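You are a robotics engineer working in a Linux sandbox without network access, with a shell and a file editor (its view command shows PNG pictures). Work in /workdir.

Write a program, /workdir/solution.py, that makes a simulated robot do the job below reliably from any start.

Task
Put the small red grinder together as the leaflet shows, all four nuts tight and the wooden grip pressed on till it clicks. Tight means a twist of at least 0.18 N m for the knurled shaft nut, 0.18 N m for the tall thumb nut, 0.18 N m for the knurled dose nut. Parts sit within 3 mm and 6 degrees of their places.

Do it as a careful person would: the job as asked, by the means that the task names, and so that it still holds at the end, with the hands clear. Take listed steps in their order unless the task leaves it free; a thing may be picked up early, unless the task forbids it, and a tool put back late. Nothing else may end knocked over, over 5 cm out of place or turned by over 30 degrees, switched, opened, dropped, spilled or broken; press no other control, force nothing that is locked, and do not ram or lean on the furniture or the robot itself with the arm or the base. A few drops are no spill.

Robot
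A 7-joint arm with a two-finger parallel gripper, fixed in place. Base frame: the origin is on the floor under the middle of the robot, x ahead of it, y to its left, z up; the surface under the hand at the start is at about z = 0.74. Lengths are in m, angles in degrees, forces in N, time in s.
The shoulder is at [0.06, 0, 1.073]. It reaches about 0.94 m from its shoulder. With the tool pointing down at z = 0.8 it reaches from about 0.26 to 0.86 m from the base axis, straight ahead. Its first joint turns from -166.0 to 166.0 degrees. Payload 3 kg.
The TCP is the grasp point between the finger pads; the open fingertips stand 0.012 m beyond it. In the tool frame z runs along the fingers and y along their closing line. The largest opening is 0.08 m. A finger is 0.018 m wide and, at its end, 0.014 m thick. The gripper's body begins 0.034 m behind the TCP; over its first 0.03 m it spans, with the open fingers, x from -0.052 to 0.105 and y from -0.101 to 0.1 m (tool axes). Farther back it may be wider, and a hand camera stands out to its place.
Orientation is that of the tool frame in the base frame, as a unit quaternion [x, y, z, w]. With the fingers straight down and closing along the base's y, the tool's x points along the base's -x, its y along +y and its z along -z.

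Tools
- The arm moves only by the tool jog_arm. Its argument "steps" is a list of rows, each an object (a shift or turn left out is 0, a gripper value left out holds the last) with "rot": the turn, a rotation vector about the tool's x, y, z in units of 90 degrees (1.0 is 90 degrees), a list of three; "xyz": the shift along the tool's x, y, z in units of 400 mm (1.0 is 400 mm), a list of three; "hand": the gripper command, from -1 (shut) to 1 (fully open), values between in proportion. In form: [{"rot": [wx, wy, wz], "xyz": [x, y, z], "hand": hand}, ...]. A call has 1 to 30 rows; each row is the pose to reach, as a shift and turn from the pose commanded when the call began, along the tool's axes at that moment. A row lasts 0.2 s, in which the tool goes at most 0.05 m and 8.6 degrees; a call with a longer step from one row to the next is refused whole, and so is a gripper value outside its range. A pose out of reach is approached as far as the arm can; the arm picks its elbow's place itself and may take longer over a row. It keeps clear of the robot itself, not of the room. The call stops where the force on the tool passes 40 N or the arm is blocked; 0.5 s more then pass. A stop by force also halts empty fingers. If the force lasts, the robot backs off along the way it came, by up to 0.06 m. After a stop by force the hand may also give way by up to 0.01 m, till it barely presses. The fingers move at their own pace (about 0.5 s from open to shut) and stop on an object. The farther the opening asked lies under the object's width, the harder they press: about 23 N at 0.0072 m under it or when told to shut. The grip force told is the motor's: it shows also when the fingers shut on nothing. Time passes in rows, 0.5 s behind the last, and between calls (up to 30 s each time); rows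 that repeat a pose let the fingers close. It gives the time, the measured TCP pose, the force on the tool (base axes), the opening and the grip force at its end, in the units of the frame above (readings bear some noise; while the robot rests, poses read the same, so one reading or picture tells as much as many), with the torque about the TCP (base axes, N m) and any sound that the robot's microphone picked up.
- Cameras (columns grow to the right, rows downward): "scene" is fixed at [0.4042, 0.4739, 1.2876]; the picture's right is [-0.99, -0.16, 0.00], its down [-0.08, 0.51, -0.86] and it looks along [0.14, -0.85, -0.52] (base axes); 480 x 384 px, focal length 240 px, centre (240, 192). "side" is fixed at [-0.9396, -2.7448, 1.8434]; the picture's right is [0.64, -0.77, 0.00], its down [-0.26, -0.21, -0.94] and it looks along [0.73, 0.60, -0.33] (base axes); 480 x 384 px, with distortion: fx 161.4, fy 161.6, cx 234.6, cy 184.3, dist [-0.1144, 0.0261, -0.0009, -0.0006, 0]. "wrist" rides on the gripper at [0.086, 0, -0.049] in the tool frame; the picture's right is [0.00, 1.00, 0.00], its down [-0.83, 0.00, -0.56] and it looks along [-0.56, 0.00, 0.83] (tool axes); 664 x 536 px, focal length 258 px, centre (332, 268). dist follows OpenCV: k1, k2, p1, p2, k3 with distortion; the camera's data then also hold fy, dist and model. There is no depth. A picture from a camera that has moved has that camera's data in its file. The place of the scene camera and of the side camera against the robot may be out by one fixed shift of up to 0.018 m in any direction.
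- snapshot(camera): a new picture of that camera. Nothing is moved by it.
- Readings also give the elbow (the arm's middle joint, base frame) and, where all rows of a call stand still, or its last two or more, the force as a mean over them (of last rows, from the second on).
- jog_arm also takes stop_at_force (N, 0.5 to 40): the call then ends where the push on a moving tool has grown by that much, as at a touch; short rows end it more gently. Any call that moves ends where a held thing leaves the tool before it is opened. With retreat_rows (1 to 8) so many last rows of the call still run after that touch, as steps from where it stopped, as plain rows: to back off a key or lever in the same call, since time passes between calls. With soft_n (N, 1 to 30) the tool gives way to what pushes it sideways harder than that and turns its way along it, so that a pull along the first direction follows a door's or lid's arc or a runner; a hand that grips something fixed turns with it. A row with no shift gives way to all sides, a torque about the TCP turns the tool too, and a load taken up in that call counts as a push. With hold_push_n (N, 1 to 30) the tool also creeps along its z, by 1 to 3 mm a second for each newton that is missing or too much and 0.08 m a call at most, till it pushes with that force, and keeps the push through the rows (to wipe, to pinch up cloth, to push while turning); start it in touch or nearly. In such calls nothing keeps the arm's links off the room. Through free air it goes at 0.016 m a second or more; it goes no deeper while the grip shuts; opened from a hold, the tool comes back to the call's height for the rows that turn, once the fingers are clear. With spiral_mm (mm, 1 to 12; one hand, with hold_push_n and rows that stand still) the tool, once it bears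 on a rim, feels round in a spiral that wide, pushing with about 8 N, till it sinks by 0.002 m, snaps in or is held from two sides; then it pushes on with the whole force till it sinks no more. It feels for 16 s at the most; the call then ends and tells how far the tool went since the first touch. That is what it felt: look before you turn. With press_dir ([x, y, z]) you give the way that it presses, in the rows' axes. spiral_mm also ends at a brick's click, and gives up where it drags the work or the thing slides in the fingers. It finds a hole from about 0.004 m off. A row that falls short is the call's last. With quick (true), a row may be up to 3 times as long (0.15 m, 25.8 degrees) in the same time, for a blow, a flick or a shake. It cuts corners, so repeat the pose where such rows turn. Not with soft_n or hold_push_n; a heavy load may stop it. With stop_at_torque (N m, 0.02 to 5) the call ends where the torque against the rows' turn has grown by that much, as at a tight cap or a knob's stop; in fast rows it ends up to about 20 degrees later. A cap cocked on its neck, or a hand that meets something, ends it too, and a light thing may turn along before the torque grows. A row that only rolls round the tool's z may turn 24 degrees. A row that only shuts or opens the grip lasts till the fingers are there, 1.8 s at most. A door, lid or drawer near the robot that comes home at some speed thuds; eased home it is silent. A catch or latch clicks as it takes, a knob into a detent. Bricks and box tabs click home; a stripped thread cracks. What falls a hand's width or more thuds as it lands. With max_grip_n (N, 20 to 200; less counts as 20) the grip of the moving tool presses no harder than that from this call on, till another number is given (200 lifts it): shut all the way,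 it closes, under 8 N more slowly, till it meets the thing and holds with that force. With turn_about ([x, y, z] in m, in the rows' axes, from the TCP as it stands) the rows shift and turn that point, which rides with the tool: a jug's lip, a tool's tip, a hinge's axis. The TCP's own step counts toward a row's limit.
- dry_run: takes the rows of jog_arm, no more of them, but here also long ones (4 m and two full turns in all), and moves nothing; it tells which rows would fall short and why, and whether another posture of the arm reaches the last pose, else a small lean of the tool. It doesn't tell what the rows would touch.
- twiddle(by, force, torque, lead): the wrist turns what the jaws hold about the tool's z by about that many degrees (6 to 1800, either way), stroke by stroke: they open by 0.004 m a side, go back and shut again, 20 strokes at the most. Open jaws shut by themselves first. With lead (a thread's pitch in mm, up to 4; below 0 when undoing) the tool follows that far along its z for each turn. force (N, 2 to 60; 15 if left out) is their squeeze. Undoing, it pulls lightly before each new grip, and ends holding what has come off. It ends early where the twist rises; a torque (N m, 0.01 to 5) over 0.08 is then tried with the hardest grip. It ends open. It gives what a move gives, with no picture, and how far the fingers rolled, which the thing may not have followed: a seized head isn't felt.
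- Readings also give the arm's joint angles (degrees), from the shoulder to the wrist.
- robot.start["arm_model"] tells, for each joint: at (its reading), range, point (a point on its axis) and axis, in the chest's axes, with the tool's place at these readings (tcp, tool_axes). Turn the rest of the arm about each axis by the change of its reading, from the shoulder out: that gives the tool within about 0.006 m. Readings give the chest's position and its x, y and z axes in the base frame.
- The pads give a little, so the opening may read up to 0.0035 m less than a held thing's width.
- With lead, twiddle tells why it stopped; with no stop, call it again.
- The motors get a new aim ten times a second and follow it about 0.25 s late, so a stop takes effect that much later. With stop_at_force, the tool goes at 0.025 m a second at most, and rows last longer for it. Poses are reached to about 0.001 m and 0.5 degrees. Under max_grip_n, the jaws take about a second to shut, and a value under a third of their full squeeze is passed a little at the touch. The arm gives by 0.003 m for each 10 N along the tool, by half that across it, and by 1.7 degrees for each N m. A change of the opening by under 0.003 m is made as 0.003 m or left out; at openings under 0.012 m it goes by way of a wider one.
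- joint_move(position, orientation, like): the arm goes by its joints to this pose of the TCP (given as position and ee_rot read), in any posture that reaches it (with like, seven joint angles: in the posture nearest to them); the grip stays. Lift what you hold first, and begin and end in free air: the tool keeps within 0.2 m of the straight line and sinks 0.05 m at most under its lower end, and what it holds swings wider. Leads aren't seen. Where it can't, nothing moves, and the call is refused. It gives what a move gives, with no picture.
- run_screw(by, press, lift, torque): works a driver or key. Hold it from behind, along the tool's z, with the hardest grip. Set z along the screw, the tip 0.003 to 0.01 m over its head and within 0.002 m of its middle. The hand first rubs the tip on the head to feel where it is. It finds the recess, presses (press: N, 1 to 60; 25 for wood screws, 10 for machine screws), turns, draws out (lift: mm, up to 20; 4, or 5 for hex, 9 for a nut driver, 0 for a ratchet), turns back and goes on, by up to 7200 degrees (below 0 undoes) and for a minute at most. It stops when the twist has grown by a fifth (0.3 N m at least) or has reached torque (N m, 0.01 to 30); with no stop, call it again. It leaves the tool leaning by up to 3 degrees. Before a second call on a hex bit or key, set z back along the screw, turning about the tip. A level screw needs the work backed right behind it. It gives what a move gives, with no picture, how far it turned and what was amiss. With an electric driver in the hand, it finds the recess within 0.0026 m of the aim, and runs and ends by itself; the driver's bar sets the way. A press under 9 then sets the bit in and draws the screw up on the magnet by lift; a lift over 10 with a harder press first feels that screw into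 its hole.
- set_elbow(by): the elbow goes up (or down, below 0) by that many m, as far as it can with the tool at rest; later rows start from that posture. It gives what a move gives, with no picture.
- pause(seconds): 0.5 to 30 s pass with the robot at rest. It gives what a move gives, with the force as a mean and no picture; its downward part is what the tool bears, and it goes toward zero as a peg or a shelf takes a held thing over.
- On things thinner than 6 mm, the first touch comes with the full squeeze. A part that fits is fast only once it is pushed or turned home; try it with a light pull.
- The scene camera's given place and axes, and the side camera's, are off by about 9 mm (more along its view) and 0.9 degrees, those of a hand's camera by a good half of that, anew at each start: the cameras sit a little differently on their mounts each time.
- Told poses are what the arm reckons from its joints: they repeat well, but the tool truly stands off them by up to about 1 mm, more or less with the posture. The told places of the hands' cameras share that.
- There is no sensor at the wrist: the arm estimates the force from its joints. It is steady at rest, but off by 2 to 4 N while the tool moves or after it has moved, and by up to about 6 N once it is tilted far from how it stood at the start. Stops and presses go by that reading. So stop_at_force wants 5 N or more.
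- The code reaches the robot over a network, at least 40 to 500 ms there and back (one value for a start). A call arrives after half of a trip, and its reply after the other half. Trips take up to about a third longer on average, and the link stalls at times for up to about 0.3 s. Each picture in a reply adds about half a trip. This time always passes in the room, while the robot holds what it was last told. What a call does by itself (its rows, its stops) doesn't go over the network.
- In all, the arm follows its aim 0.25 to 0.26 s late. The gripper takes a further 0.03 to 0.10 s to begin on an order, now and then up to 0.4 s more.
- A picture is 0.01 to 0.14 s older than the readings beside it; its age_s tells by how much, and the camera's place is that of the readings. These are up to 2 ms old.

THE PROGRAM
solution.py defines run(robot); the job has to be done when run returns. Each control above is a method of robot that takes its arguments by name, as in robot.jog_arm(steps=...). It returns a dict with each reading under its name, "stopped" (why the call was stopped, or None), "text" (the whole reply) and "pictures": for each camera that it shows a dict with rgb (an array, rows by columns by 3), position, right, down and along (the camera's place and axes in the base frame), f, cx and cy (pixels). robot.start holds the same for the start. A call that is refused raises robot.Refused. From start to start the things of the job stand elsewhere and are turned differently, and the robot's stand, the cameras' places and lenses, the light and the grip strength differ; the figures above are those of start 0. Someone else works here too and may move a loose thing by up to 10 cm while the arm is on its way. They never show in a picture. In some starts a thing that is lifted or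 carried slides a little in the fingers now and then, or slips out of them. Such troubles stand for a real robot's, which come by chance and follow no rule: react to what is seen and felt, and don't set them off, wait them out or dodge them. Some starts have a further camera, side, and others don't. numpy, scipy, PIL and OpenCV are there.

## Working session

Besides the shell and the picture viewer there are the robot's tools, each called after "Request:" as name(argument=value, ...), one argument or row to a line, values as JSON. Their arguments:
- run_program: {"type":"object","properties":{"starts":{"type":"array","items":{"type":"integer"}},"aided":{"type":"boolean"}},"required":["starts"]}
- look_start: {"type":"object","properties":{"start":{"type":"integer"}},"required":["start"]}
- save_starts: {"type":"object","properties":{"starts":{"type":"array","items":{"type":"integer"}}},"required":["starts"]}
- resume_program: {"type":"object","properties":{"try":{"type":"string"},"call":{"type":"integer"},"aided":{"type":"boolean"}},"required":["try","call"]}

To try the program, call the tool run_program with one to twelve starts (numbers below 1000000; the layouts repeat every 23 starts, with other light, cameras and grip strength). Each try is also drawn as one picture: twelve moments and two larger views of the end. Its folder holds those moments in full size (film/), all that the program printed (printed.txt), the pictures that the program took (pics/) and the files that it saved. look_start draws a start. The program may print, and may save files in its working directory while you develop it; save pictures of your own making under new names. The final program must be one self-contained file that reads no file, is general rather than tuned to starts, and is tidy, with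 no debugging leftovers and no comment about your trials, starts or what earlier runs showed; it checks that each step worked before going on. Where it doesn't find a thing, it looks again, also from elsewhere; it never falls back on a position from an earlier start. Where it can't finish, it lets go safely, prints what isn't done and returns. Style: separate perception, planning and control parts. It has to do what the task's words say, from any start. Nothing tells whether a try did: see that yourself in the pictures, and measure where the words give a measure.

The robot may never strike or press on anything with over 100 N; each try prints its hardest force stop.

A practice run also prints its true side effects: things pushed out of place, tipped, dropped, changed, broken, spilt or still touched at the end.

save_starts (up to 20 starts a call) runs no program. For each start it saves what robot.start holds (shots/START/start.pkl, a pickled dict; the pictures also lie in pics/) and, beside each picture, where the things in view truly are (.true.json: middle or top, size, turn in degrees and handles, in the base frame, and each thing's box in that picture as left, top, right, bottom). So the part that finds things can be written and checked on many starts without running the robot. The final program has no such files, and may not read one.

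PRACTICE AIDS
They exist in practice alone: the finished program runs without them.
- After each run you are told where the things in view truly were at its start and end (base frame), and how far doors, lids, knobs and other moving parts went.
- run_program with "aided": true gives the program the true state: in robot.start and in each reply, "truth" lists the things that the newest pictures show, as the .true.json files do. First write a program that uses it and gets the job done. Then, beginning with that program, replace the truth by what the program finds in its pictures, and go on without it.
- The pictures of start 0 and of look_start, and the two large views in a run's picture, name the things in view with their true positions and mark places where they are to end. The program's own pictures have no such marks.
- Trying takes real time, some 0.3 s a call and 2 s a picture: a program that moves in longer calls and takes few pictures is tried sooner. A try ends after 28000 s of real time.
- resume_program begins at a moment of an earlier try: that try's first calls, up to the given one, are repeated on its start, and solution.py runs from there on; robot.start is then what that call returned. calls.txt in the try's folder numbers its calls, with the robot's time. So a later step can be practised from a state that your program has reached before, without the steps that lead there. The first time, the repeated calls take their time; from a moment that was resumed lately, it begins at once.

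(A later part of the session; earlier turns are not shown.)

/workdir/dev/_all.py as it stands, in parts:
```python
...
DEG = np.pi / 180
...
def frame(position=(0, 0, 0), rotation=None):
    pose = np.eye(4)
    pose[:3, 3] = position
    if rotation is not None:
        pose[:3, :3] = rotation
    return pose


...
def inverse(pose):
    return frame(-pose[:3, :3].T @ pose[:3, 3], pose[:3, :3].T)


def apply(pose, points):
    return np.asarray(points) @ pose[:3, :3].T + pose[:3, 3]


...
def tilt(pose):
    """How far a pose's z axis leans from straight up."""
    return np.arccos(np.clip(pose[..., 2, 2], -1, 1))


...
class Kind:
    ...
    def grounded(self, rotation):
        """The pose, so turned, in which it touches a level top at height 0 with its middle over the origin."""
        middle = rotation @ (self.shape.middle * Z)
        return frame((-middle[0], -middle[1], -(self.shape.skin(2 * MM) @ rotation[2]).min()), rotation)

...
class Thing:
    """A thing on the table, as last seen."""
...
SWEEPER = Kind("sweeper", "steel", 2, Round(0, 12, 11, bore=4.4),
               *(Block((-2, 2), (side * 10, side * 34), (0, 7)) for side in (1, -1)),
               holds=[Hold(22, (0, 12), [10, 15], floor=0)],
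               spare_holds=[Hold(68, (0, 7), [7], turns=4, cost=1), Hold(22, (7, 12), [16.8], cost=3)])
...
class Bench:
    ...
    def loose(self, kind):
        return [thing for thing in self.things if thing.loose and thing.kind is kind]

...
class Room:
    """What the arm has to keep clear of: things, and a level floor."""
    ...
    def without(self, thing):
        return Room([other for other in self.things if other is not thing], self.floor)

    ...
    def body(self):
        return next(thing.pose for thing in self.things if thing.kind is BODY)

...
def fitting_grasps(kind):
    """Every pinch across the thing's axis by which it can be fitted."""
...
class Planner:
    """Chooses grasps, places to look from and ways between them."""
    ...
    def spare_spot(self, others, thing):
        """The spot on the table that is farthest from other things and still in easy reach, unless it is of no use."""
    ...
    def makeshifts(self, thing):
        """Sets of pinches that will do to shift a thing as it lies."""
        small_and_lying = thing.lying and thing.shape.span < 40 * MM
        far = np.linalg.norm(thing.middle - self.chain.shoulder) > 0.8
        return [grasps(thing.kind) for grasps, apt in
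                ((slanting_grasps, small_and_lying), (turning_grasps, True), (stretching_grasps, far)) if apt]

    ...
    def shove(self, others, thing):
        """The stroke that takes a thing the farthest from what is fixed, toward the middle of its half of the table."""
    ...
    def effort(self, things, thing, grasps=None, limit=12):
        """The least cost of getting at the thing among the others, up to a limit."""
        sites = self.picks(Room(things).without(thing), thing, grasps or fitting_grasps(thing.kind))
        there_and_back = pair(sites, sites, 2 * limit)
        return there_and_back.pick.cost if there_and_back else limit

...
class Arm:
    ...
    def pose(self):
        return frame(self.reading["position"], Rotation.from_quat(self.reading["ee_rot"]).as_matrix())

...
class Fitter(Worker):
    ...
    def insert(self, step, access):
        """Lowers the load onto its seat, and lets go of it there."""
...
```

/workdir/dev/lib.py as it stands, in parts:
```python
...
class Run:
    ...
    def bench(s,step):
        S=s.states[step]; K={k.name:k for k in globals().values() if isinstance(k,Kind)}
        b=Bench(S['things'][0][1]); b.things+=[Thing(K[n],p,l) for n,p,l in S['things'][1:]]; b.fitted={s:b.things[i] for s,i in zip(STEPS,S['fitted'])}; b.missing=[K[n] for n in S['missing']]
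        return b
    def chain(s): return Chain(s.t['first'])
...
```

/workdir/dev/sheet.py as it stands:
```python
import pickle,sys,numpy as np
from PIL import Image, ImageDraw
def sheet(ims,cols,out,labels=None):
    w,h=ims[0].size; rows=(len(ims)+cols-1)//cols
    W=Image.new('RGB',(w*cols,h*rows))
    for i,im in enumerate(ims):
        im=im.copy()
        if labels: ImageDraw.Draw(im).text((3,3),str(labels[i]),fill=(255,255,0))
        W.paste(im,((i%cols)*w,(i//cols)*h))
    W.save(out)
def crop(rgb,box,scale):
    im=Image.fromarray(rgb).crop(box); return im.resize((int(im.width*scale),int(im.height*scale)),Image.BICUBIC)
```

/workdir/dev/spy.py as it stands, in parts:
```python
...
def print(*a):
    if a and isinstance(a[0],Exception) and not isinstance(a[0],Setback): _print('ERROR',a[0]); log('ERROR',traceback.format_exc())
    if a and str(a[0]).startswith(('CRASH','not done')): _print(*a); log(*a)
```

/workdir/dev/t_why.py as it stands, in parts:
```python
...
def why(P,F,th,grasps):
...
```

View /workdir/runs/033_start163/film.png

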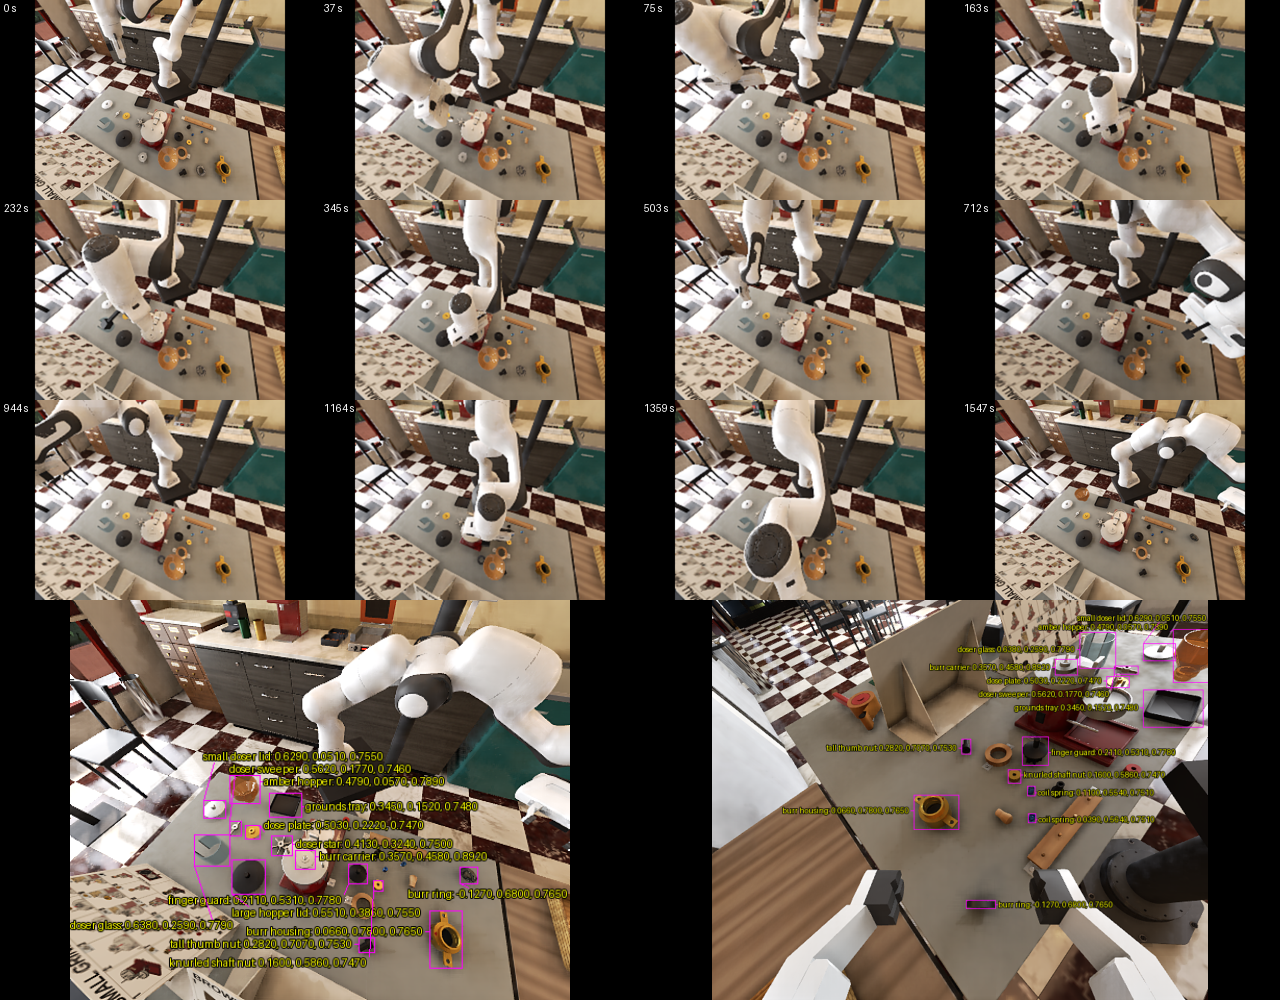

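```bash
cd /workdir && grep -B3 -A4 -m1 "near the robot" runs/017_start74/log.txt | cut -c1-170; grep -l "was blocked;" runs/*/log.txt; grep -h -B1 -A2 "was blocked;" runs/*/log.txt | cut -c1-150; ls runs/033_start163/pics | grep -v wrist; ls runs/033_start163/film; python3 - <<'E'
import sys; sys.path.insert(0,'dev')
from lib import *
R=Run('033_start163')
for r in R.t['replies'][-9:-7]: print(r[0], r[3]['text'][:900].replace('\n',' | '))
E
```

```text
  #660 snap
  #661 jog_[20] t1324 [ 278.1 -577.5  149.8] l0 F[-0.5  0.7 -0.4] o37.1 g0 q[116  40  -8  87   6  53   6]
  #663 snap
  #664 jog_[12] t1329 [ 283.1 -602.3  149.1] l1 F[-0.3 -0.2  0.2] o37.1 g0 q[116  44  -7  80   6  57  71] stopped in row 11: the arm was blocked (arm near the robot's bod
 SETBACK the arm was stopped on its way
RESULT 0 burr carrier False
  #665 jog_[14] t1333 [  98.6 -529.3  324. ] l1 F[-0.4 -0.9  0.3] o37.1 g0 q[96 47 -1 48  0 85 15]
  #667 snap
runs/026_start37/log.txt
runs/026_start60/log.txt
  #114 jog_[1] t298 [-139.1   18.7   60.1] l7 F[-0.9 -1.2 -0.9] o28.6 g0 q[  42   75    0   38   -4   59 -157]
  #115 jog_[9, 6.0] t301 [-140.    18.1   36.8] l8 F[ 0.1 -0.9 -1.5] o28.6 g0 q[  41   81    1   31   -4   60 -157] the forearm leant on something, up
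 SETBACK something is in the way to the large lid
  #116 jog_[1] h29 t302 [-140.    17.8   36.8] l8 F[ 0.2 -0.9 -1.4] o28.6 g0 q[  41   81    1   31   -4   60 -157]
--
  #91 jog_[1] h29 t249 [-141.1   17.9   36. ] l7 F[-0.1 -0.7 -0.3] o29.4 g0 q[  41   83    2   28   -4   62 -167] the forearm leant on something, up t
  #92 jog_[9, 12] t250 [-140.7   17.5   36.4] l7 F[-0.6 -2.1  0.3] o29.4 g0 q[  41   81    2   31   -4   60 -167] the forearm leant on something, up t
  #93 jog_[8, 12] t253 [-139.7   17.6   67.1] l7 F[-2.1  0.5 -0.9] o29.4 g0 q[  40   74    3   40   -4   59 -167] the forearm leant on something, up t
  #94 jog_[25] t290 [212.8 569.1 193.3] l0 F[-0.9 -0.1 -1.4] o29.4 g0 q[   2   49  -14   66   11   66 -133]
000_scene.json
000_scene.png
00_0s.png
01_37s.png
02_75s.png
03_163s.png
04_232s.png
05_345s.png
06_503s.png
07_712s.png
08_944s.png
09_1164s.png
10_1359s.png
11_1547s.png
690 time: 1537.3 | position: [-0.1415, 0.6643, 1.0379] | ee_rot: [0.837, -0.037, 0.54, -0.078] | force: [-1.0, -0.8, -0.1] | ft_torque: [0.17, 0.05, 0.4] | opening: 0.0628 | grasp_force: 0.2 | joint angles: [108.8, 50.7, 24.5, 61.7, -73.1, 112.3, -45.3] | elbow: [-0.067, 0.2651, 1.2151] | joints allow a turn about the tool's z of: [10.0, -160.0] | chest position: [-0.0002, -0.0001, 1.0729] | chest axes: [[1.0, 0.0, 0.0], [0.0, 1.0, 0.0], [0.0, 0.0, 1.0]] | stops so far: 1 | stopped in row 8: the arm was blocked (arm near the robot's body); the commanded pose is now the measured one
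691 time: 1538.7 | position: [-0.1411, 0.6642, 1.0497] | ee_rot: [0.836, -0.038, 0.541, -0.077] | force: [-2.3, -0.2, -0.1] | ft_torque: [0.03, 0.05, 0.1] | opening: 0.0628 | grasp_force: 0.1 | joint angles: [109.1, 50.0, 24.2, 61.2, -73.0, 112.8, -46.4] | elbow: [-0.067, 0.2631, 1.218] | joints allow a turn about the tool's z of: [10.0, -160.0] | chest position: [-0.0002, 0.0, 1.0729] | chest axes: [[1.0, 0.0, 0.0], [0.0, 1.0, 0.0], [0.0, 0.0, 1.0]] | stops so far: 2 | stopped in row 3: the arm was blocked (arm near the robot's body); the commanded pose is now the measured one
```

```bash
cd /workdir && python3 - <<'E'
import sys; sys.path.insert(0,'dev')
from lib import *
ims=[Image.open(f).convert('RGB').resize((640,512)) for f in ['runs/033_start163/film/11_1547s.png','runs/033_start163/film/00_0s.png','start0/pics/000_side.png','start0/pics/000_scene.png']]
im=Image.open('start0/pics/000_side.png').convert('RGB').crop((100,110,220,206)).resize((640,512),Image.BICUBIC); ims[2]=im
sheet(ims,2,'v/a.png')
E
```

```text
(no output)
```

View /workdir/v/a.png

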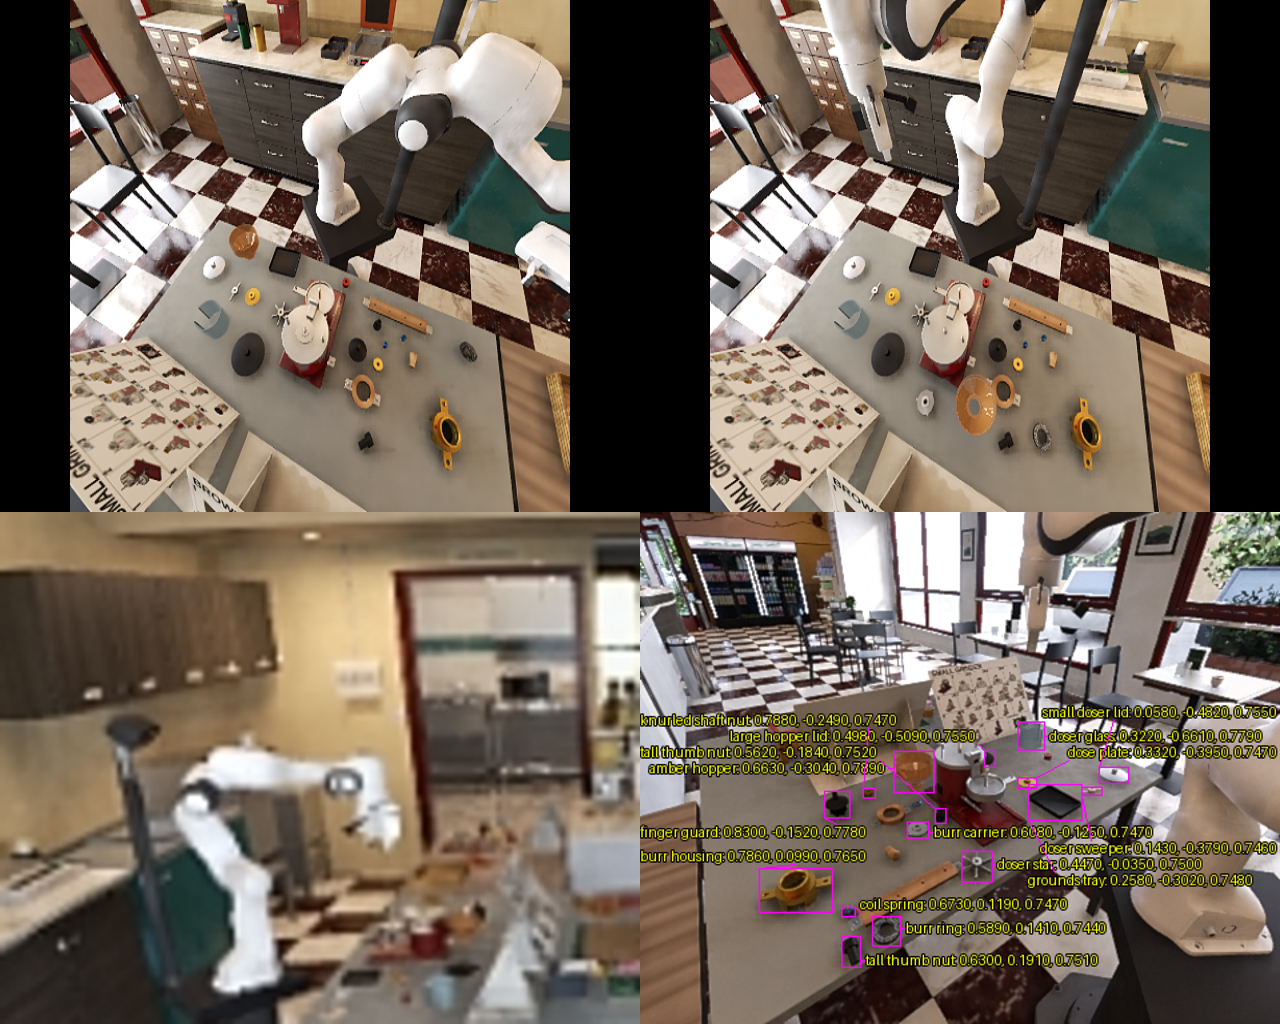

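```bash
cd /workdir && sed -n 20,91p src/e_chain.py; cat > dev/t.py <<'E'
from t_why import *
R=Run('033_start165'); b=R.bench('end'); P=Planner(R.chain()); body=b.body.pose; th=b.loose(SWEEPER)[0]
for t in b.things:
    if np.linalg.norm(t.middle-th.middle)<0.2 and t.loose: print(t.kind.name,np.round(apply(inverse(body),t.middle)*1000),round(tilt(t.pose)/DEG),np.round(body[:3,:3].T@t.pose[:3,:3],2).T.tolist())
room=Room(b.things); others=room.without(th)
for F in (b.things,[t for t in b.things if not t.loose]+[th]):
    for g in (fitting_grasps(SWEEPER),*P.makeshifts(th)): why(P,F,th,g)
free = Thing(th.kind, frame(P.spare_spot(others, th)) @ th.kind.grounded(th.pose[:3, :3]))
print([P.effort(others.things, free, g) for g in P.makeshifts(free)], bool(P.shove(others,th)), bool(P.shove(others.fixed,th)))
E
python3 dev/t.py
```

```text
        self.cross = np.array([np.cross(np.eye(3), axis) for axis in self.axes])

    def forward(self, joints):
        """The tool's poses, and the joints' points and axes."""
        rotation, shift = np.tile(np.eye(3), (len(joints), 1, 1)), np.zeros((len(joints), 3))
        points, axes = [], []
        for angle, point, axis, cross in zip((joints - self.rest).T, self.points, self.axes, self.cross):
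            points.append(rotation @ point + shift)
            axes.append(rotation @ axis)
            angle = angle[:, None, None]
            rotation = rotation @ (np.eye(3) + np.sin(angle) * cross + (1 - np.cos(angle)) * (cross @ cross))
            shift = points[-1] - rotation @ point
        poses = np.tile(np.eye(4), (len(joints), 1, 1))
        poses[:, :3, :3], poses[:, :3, 3] = rotation, shift
        return poses @ self.tool, np.stack(points, axis=1), np.stack(axes, axis=1)

    def spans(self, poses):
        """Whether the arm is long enough for each of the tool's poses."""
        wrist = apply(inverse(self.tool), self.points[5])
        x, y, z = np.einsum("...ij,...i->j...", poses[..., :3, :3], self.shoulder - poses[..., :3, 3])
        length = np.linalg.norm(self.points[[1, 5]] - self.points[3], axis=1).sum()
        return np.hypot(np.hypot(x, y) - np.hypot(*wrist[:2]), z - wrist[2]) < length + MM

    def seeds(self, poses):
        """Elbow-up postures that face the poses and have about their roll."""
        wrists = poses[:, :3, 3] - 0.2 * poses[:, :3, 2] - self.shoulder
        joints = np.tile(np.radians([0.0, 25, 0, 100, 0, 70, 0]), (len(poses), 1))
        joints[:, 0] = np.arctan2(wrists[:, 1], wrists[:, 0])
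        relative = self.forward(joints)[0][:, :3, :3].transpose(0, 2, 1) @ poses[:, :3, :3]
        roll = np.arctan2(relative[:, 1, 0] - relative[:, 0, 1], relative[:, 0, 0] + relative[:, 1, 1])
        joints[:, 6] = self.middle[6] + wrap(roll - self.middle[6])
        return joints

    def solve(self, poses, seeds=None):
        """Postures for the poses, and the slack (radians) that each leaves to a limit; below 0 if none."""
        joints = self.seeds(poses) if seeds is None else np.array(np.broadcast_to(seeds, (len(poses), 7)))
        low, high = self.low.copy(), self.high.copy()
        low[3], high[3] = 28 * DEG, 184 * DEG  # where the elbow cannot fold so far, the arm swings it aside
        liked = joints.copy()
        for count in range(30):
            reached, points, axes = self.forward(joints)
            miss = np.c_[poses[:, :3, 3] - reached[:, :3, 3], 0.3 * Rotation.from_matrix(
                poses[:, :3, :3] @ reached[:, :3, :3].transpose(0, 2, 1)).as_rotvec()]
            slope = np.concatenate([np.cross(axes, reached[:, None, :3, 3] - points), 0.3 * axes], axis=2)
            drift = (liked - joints) * np.array([0, 0, 0.3, 0, 0.1, 0, 0]) * (count < 20)
            square = slope.transpose(0, 2, 1) @ slope + np.eye(6) * (2e-3 if count < 10 else 2e-5)
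            wanted = miss - np.einsum("nji,nj->ni", slope, drift)
            step = drift + (slope @ np.linalg.solve(square, wanted[..., None]))[..., 0]
            step /= np.maximum(1, np.abs(step).max(axis=1, keepdims=True) / 0.4)
            joints = np.clip(joints + step, low, high)
        slack = np.minimum(joints - low, high - joints).min(axis=1)
        return joints, np.where(np.linalg.norm(miss, axis=1) < 0.3 * MM, slack, -1.0)

    def ease(self, joints, slack):
        """The slack, less what an elbow that is folded tight takes from it."""
        return np.where(slack >= 0, np.minimum(slack, 163 * DEG - joints[:, 3]), -np.inf)

    def strain(self, joints, slack):
        """The cost of postures that are near a limit, or have the wrist stretched straight."""
        cost = (1.5 * np.maximum(0, 1 - self.ease(joints, slack) / (25 * DEG)) ** 2
                + 6 * np.maximum(0, joints[:, 3] / (6 * DEG) - 28) ** 2 + 0.9 * np.maximum(0, 1 - joints[:, 5] / (8 * DEG)) ** 2
                + 0.3 * joints[:, 4] ** 4 + 0.04 * (joints[:, 6] - self.middle[6]) ** 2)
        return np.where(slack > 1 * DEG, cost, np.inf)

    def links(self, joints):
        """The middles of balls, 50 mm in radius, that hold the forearm and the wrist."""
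        _, points, axes = self.forward(joints)
        elbow, wrist, flange = points[:, 3], points[:, 5], points[:, 6] - 0.1 * axes[:, 6]
        forearm = [wrist - back * MM * axes[:, 4] + side * MM * axes[:, 5] for back, side in
                   ((0, -12), (0, 18), (0, 44), (0, 66), (0, 88), (28, 68), (55, 60), (110, 55), (160, 25),
                    (200, 0), (250, 0), (300, 0))]
        return np.stack(forearm + [elbow, flange, (flange + wrist) / 2], axis=1)
grounds tray [198. 173.   8.] 2 [[-1.0, 0.04, 0.01], [-0.04, -1.0, 0.04], [0.01, 0.04, 1.0]]
large lid [-22. 176.  16.] 0 [[-0.71, 0.71, -0.0], [-0.71, -0.71, -0.01], [-0.01, -0.0, 1.0]]
sweeper [137.  94.  11.] 90 [[-0.26, 0.01, -0.97], [-0.96, 0.07, 0.26], [0.07, 1.0, -0.01]]
n 0 floor 0 +own 0 +hand 0 | +fingers 0 | both 0 arm 0 lifts 6
n 115 floor 90 +own 90 +hand 0 | +fingers 0 | both 0 arm 0 lifts 6
n 153 floor 2 +own 2 +hand 0 | +fingers 2 | both 0 arm 0 lifts 6
n 0 floor 0 +own 0 +hand 0 | +fingers 0 | both 0 arm 0 lifts 6
n 115 floor 90 +own 90 +hand 0 | +fingers 0 | both 0 arm 0 lifts 6
n 153 floor 2 +own 2 +hand 0 | +fingers 2 | both 0 arm 0 lifts 6
[np.float64(0.1321613758029192), np.float64(1.4322663704844276)] False False
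```

View /workdir/runs/033_start171/film.png

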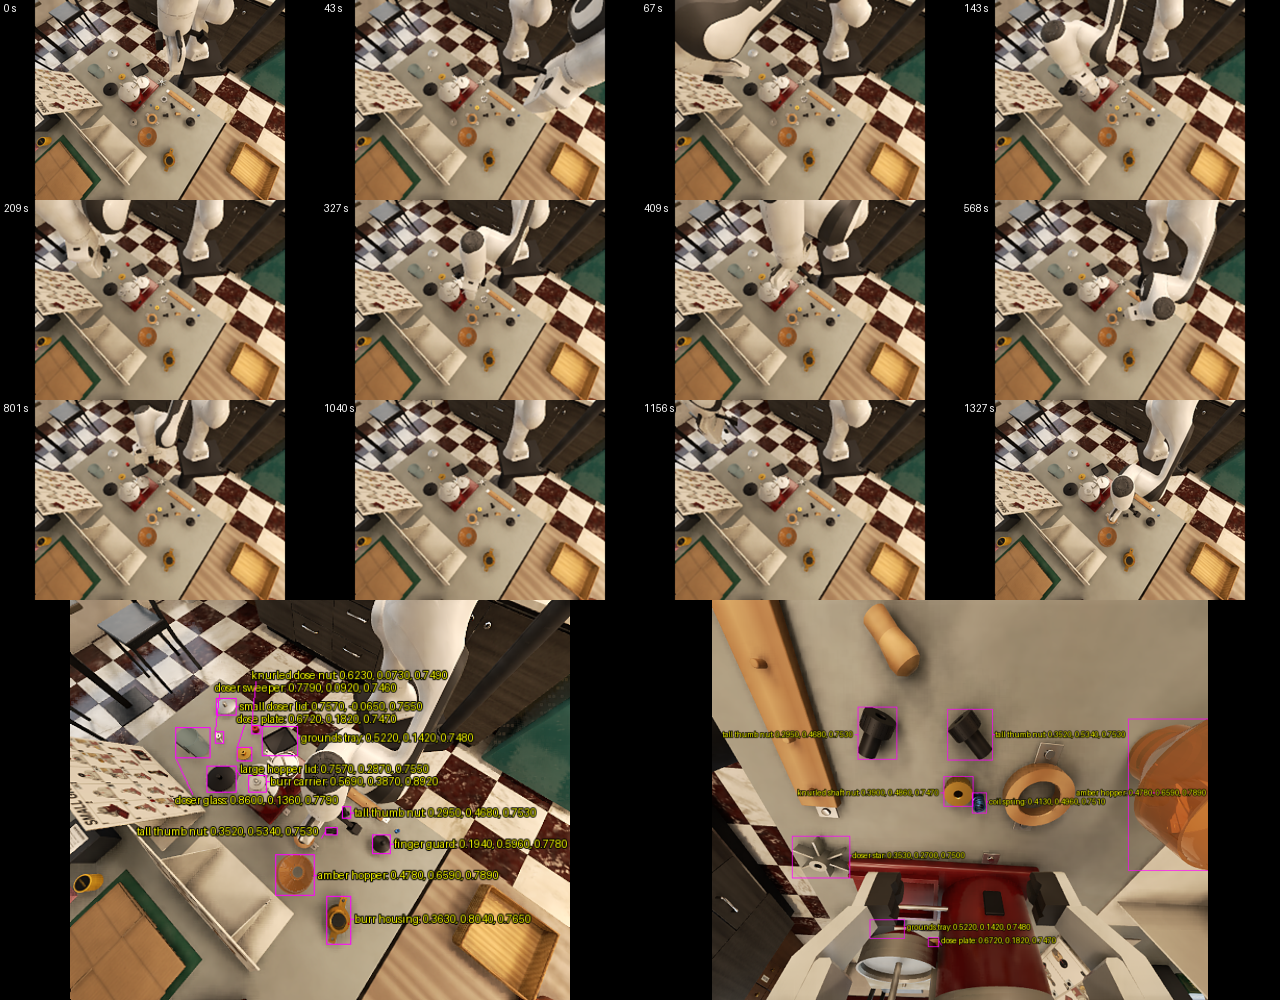

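```bash
cd /workdir && ls && cat src/e_chain.py
```

```text
dev
pics
runs
shots
solution.py
src
start0
v
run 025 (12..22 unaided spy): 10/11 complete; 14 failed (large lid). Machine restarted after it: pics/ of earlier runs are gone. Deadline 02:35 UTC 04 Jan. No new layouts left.
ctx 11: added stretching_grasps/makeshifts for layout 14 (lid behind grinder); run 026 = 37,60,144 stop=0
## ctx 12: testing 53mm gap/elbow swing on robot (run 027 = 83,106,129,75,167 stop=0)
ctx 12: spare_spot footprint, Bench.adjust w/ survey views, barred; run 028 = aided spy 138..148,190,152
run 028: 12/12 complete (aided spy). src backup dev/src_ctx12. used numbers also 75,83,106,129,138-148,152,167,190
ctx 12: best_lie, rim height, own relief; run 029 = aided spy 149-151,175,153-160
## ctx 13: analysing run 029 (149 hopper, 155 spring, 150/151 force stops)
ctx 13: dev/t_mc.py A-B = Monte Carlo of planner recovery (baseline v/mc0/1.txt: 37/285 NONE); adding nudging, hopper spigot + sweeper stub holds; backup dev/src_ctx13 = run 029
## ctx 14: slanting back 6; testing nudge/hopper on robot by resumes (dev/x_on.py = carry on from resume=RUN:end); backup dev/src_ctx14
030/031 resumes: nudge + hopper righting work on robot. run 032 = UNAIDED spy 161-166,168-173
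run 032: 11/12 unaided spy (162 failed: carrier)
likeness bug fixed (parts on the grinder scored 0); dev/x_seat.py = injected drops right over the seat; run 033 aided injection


# ======================================================================================
# Planning
# ======================================================================================

class Chain:
    """The arm's kinematics, for many postures at once."""

    def __init__(self, start):
        model = start["arm_model"]
        chest = frame(start["chest position"], np.array(start["chest axes"], float).T)
        self.rest = np.radians(model["at"])
        self.low, self.high = np.radians(model["range"]).T
        self.middle = (self.low + self.high) / 2
        self.points = apply(chest, model["point"])
        self.axes = unit(np.array(model["axis"]) @ chest[:3, :3].T)
        self.tool = chest @ frame(model["tcp"], Rotation.from_matrix(np.array(model["tool_axes"]).T).as_matrix())
        self.shoulder = self.points[1]
        self.cross = np.array([np.cross(np.eye(3), axis) for axis in self.axes])

    def forward(self, joints):
        """The tool's poses, and the joints' points and axes."""
        rotation, shift = np.tile(np.eye(3), (len(joints), 1, 1)), np.zeros((len(joints), 3))
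        points, axes = [], []
        for angle, point, axis, cross in zip((joints - self.rest).T, self.points, self.axes, self.cross):
            points.append(rotation @ point + shift)
            axes.append(rotation @ axis)
            angle = angle[:, None, None]
            rotation = rotation @ (np.eye(3) + np.sin(angle) * cross + (1 - np.cos(angle)) * (cross @ cross))
            shift = points[-1] - rotation @ point
        poses = np.tile(np.eye(4), (len(joints), 1, 1))
        poses[:, :3, :3], poses[:, :3, 3] = rotation, shift
        return poses @ self.tool, np.stack(points, axis=1), np.stack(axes, axis=1)

    def spans(self, poses):
        """Whether the arm is long enough for each of the tool's poses."""
        wrist = apply(inverse(self.tool), self.points[5])
        x, y, z = np.einsum("...ij,...i->j...", poses[..., :3, :3], self.shoulder - poses[..., :3, 3])
        length = np.linalg.norm(self.points[[1, 5]] - self.points[3], axis=1).sum()
        return np.hypot(np.hypot(x, y) - np.hypot(*wrist[:2]), z - wrist[2]) < length + MM

    def seeds(self, poses):
        """Elbow-up postures that face the poses and have about their roll."""
        wrists = poses[:, :3, 3] - 0.2 * poses[:, :3, 2] - self.shoulder
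        joints = np.tile(np.radians([0.0, 25, 0, 100, 0, 70, 0]), (len(poses), 1))
        joints[:, 0] = np.arctan2(wrists[:, 1], wrists[:, 0])
        relative = self.forward(joints)[0][:, :3, :3].transpose(0, 2, 1) @ poses[:, :3, :3]
        roll = np.arctan2(relative[:, 1, 0] - relative[:, 0, 1], relative[:, 0, 0] + relative[:, 1, 1])
        joints[:, 6] = self.middle[6] + wrap(roll - self.middle[6])
        return joints

    def solve(self, poses, seeds=None):
        """Postures for the poses, and the slack (radians) that each leaves to a limit; below 0 if none."""
        joints = self.seeds(poses) if seeds is None else np.array(np.broadcast_to(seeds, (len(poses), 7)))
        low, high = self.low.copy(), self.high.copy()
        low[3], high[3] = 28 * DEG, 184 * DEG  # where the elbow cannot fold so far, the arm swings it aside
        liked = joints.copy()
        for count in range(30):
            reached, points, axes = self.forward(joints)
            miss = np.c_[poses[:, :3, 3] - reached[:, :3, 3], 0.3 * Rotation.from_matrix(
                poses[:, :3, :3] @ reached[:, :3, :3].transpose(0, 2, 1)).as_rotvec()]
            slope = np.concatenate([np.cross(axes, reached[:, None, :3, 3] - points), 0.3 * axes], axis=2)
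            drift = (liked - joints) * np.array([0, 0, 0.3, 0, 0.1, 0, 0]) * (count < 20)
            square = slope.transpose(0, 2, 1) @ slope + np.eye(6) * (2e-3 if count < 10 else 2e-5)
            wanted = miss - np.einsum("nji,nj->ni", slope, drift)
            step = drift + (slope @ np.linalg.solve(square, wanted[..., None]))[..., 0]
            step /= np.maximum(1, np.abs(step).max(axis=1, keepdims=True) / 0.4)
            joints = np.clip(joints + step, low, high)
        slack = np.minimum(joints - low, high - joints).min(axis=1)
        return joints, np.where(np.linalg.norm(miss, axis=1) < 0.3 * MM, slack, -1.0)

    def ease(self, joints, slack):
        """The slack, less what an elbow that is folded tight takes from it."""
        return np.where(slack >= 0, np.minimum(slack, 163 * DEG - joints[:, 3]), -np.inf)

    def strain(self, joints, slack):
        """The cost of postures that are near a limit, or have the wrist stretched straight."""
        cost = (1.5 * np.maximum(0, 1 - self.ease(joints, slack) / (25 * DEG)) ** 2
                + 6 * np.maximum(0, joints[:, 3] / (6 * DEG) - 28) ** 2 + 0.9 * np.maximum(0, 1 - joints[:, 5] / (8 * DEG)) ** 2
                + 0.3 * joints[:, 4] ** 4 + 0.04 * (joints[:, 6] - self.middle[6]) ** 2)
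        return np.where(slack > 1 * DEG, cost, np.inf)

    def links(self, joints):
        """The middles of balls, 50 mm in radius, that hold the forearm and the wrist."""
        _, points, axes = self.forward(joints)
        elbow, wrist, flange = points[:, 3], points[:, 5], points[:, 6] - 0.1 * axes[:, 6]
        forearm = [wrist - back * MM * axes[:, 4] + side * MM * axes[:, 5] for back, side in
                   ((0, -12), (0, 18), (0, 44), (0, 66), (0, 88), (28, 68), (55, 60), (110, 55), (160, 25),
                    (200, 0), (250, 0), (300, 0))]
        return np.stack(forearm + [elbow, flange, (flange + wrist) / 2], axis=1)
```

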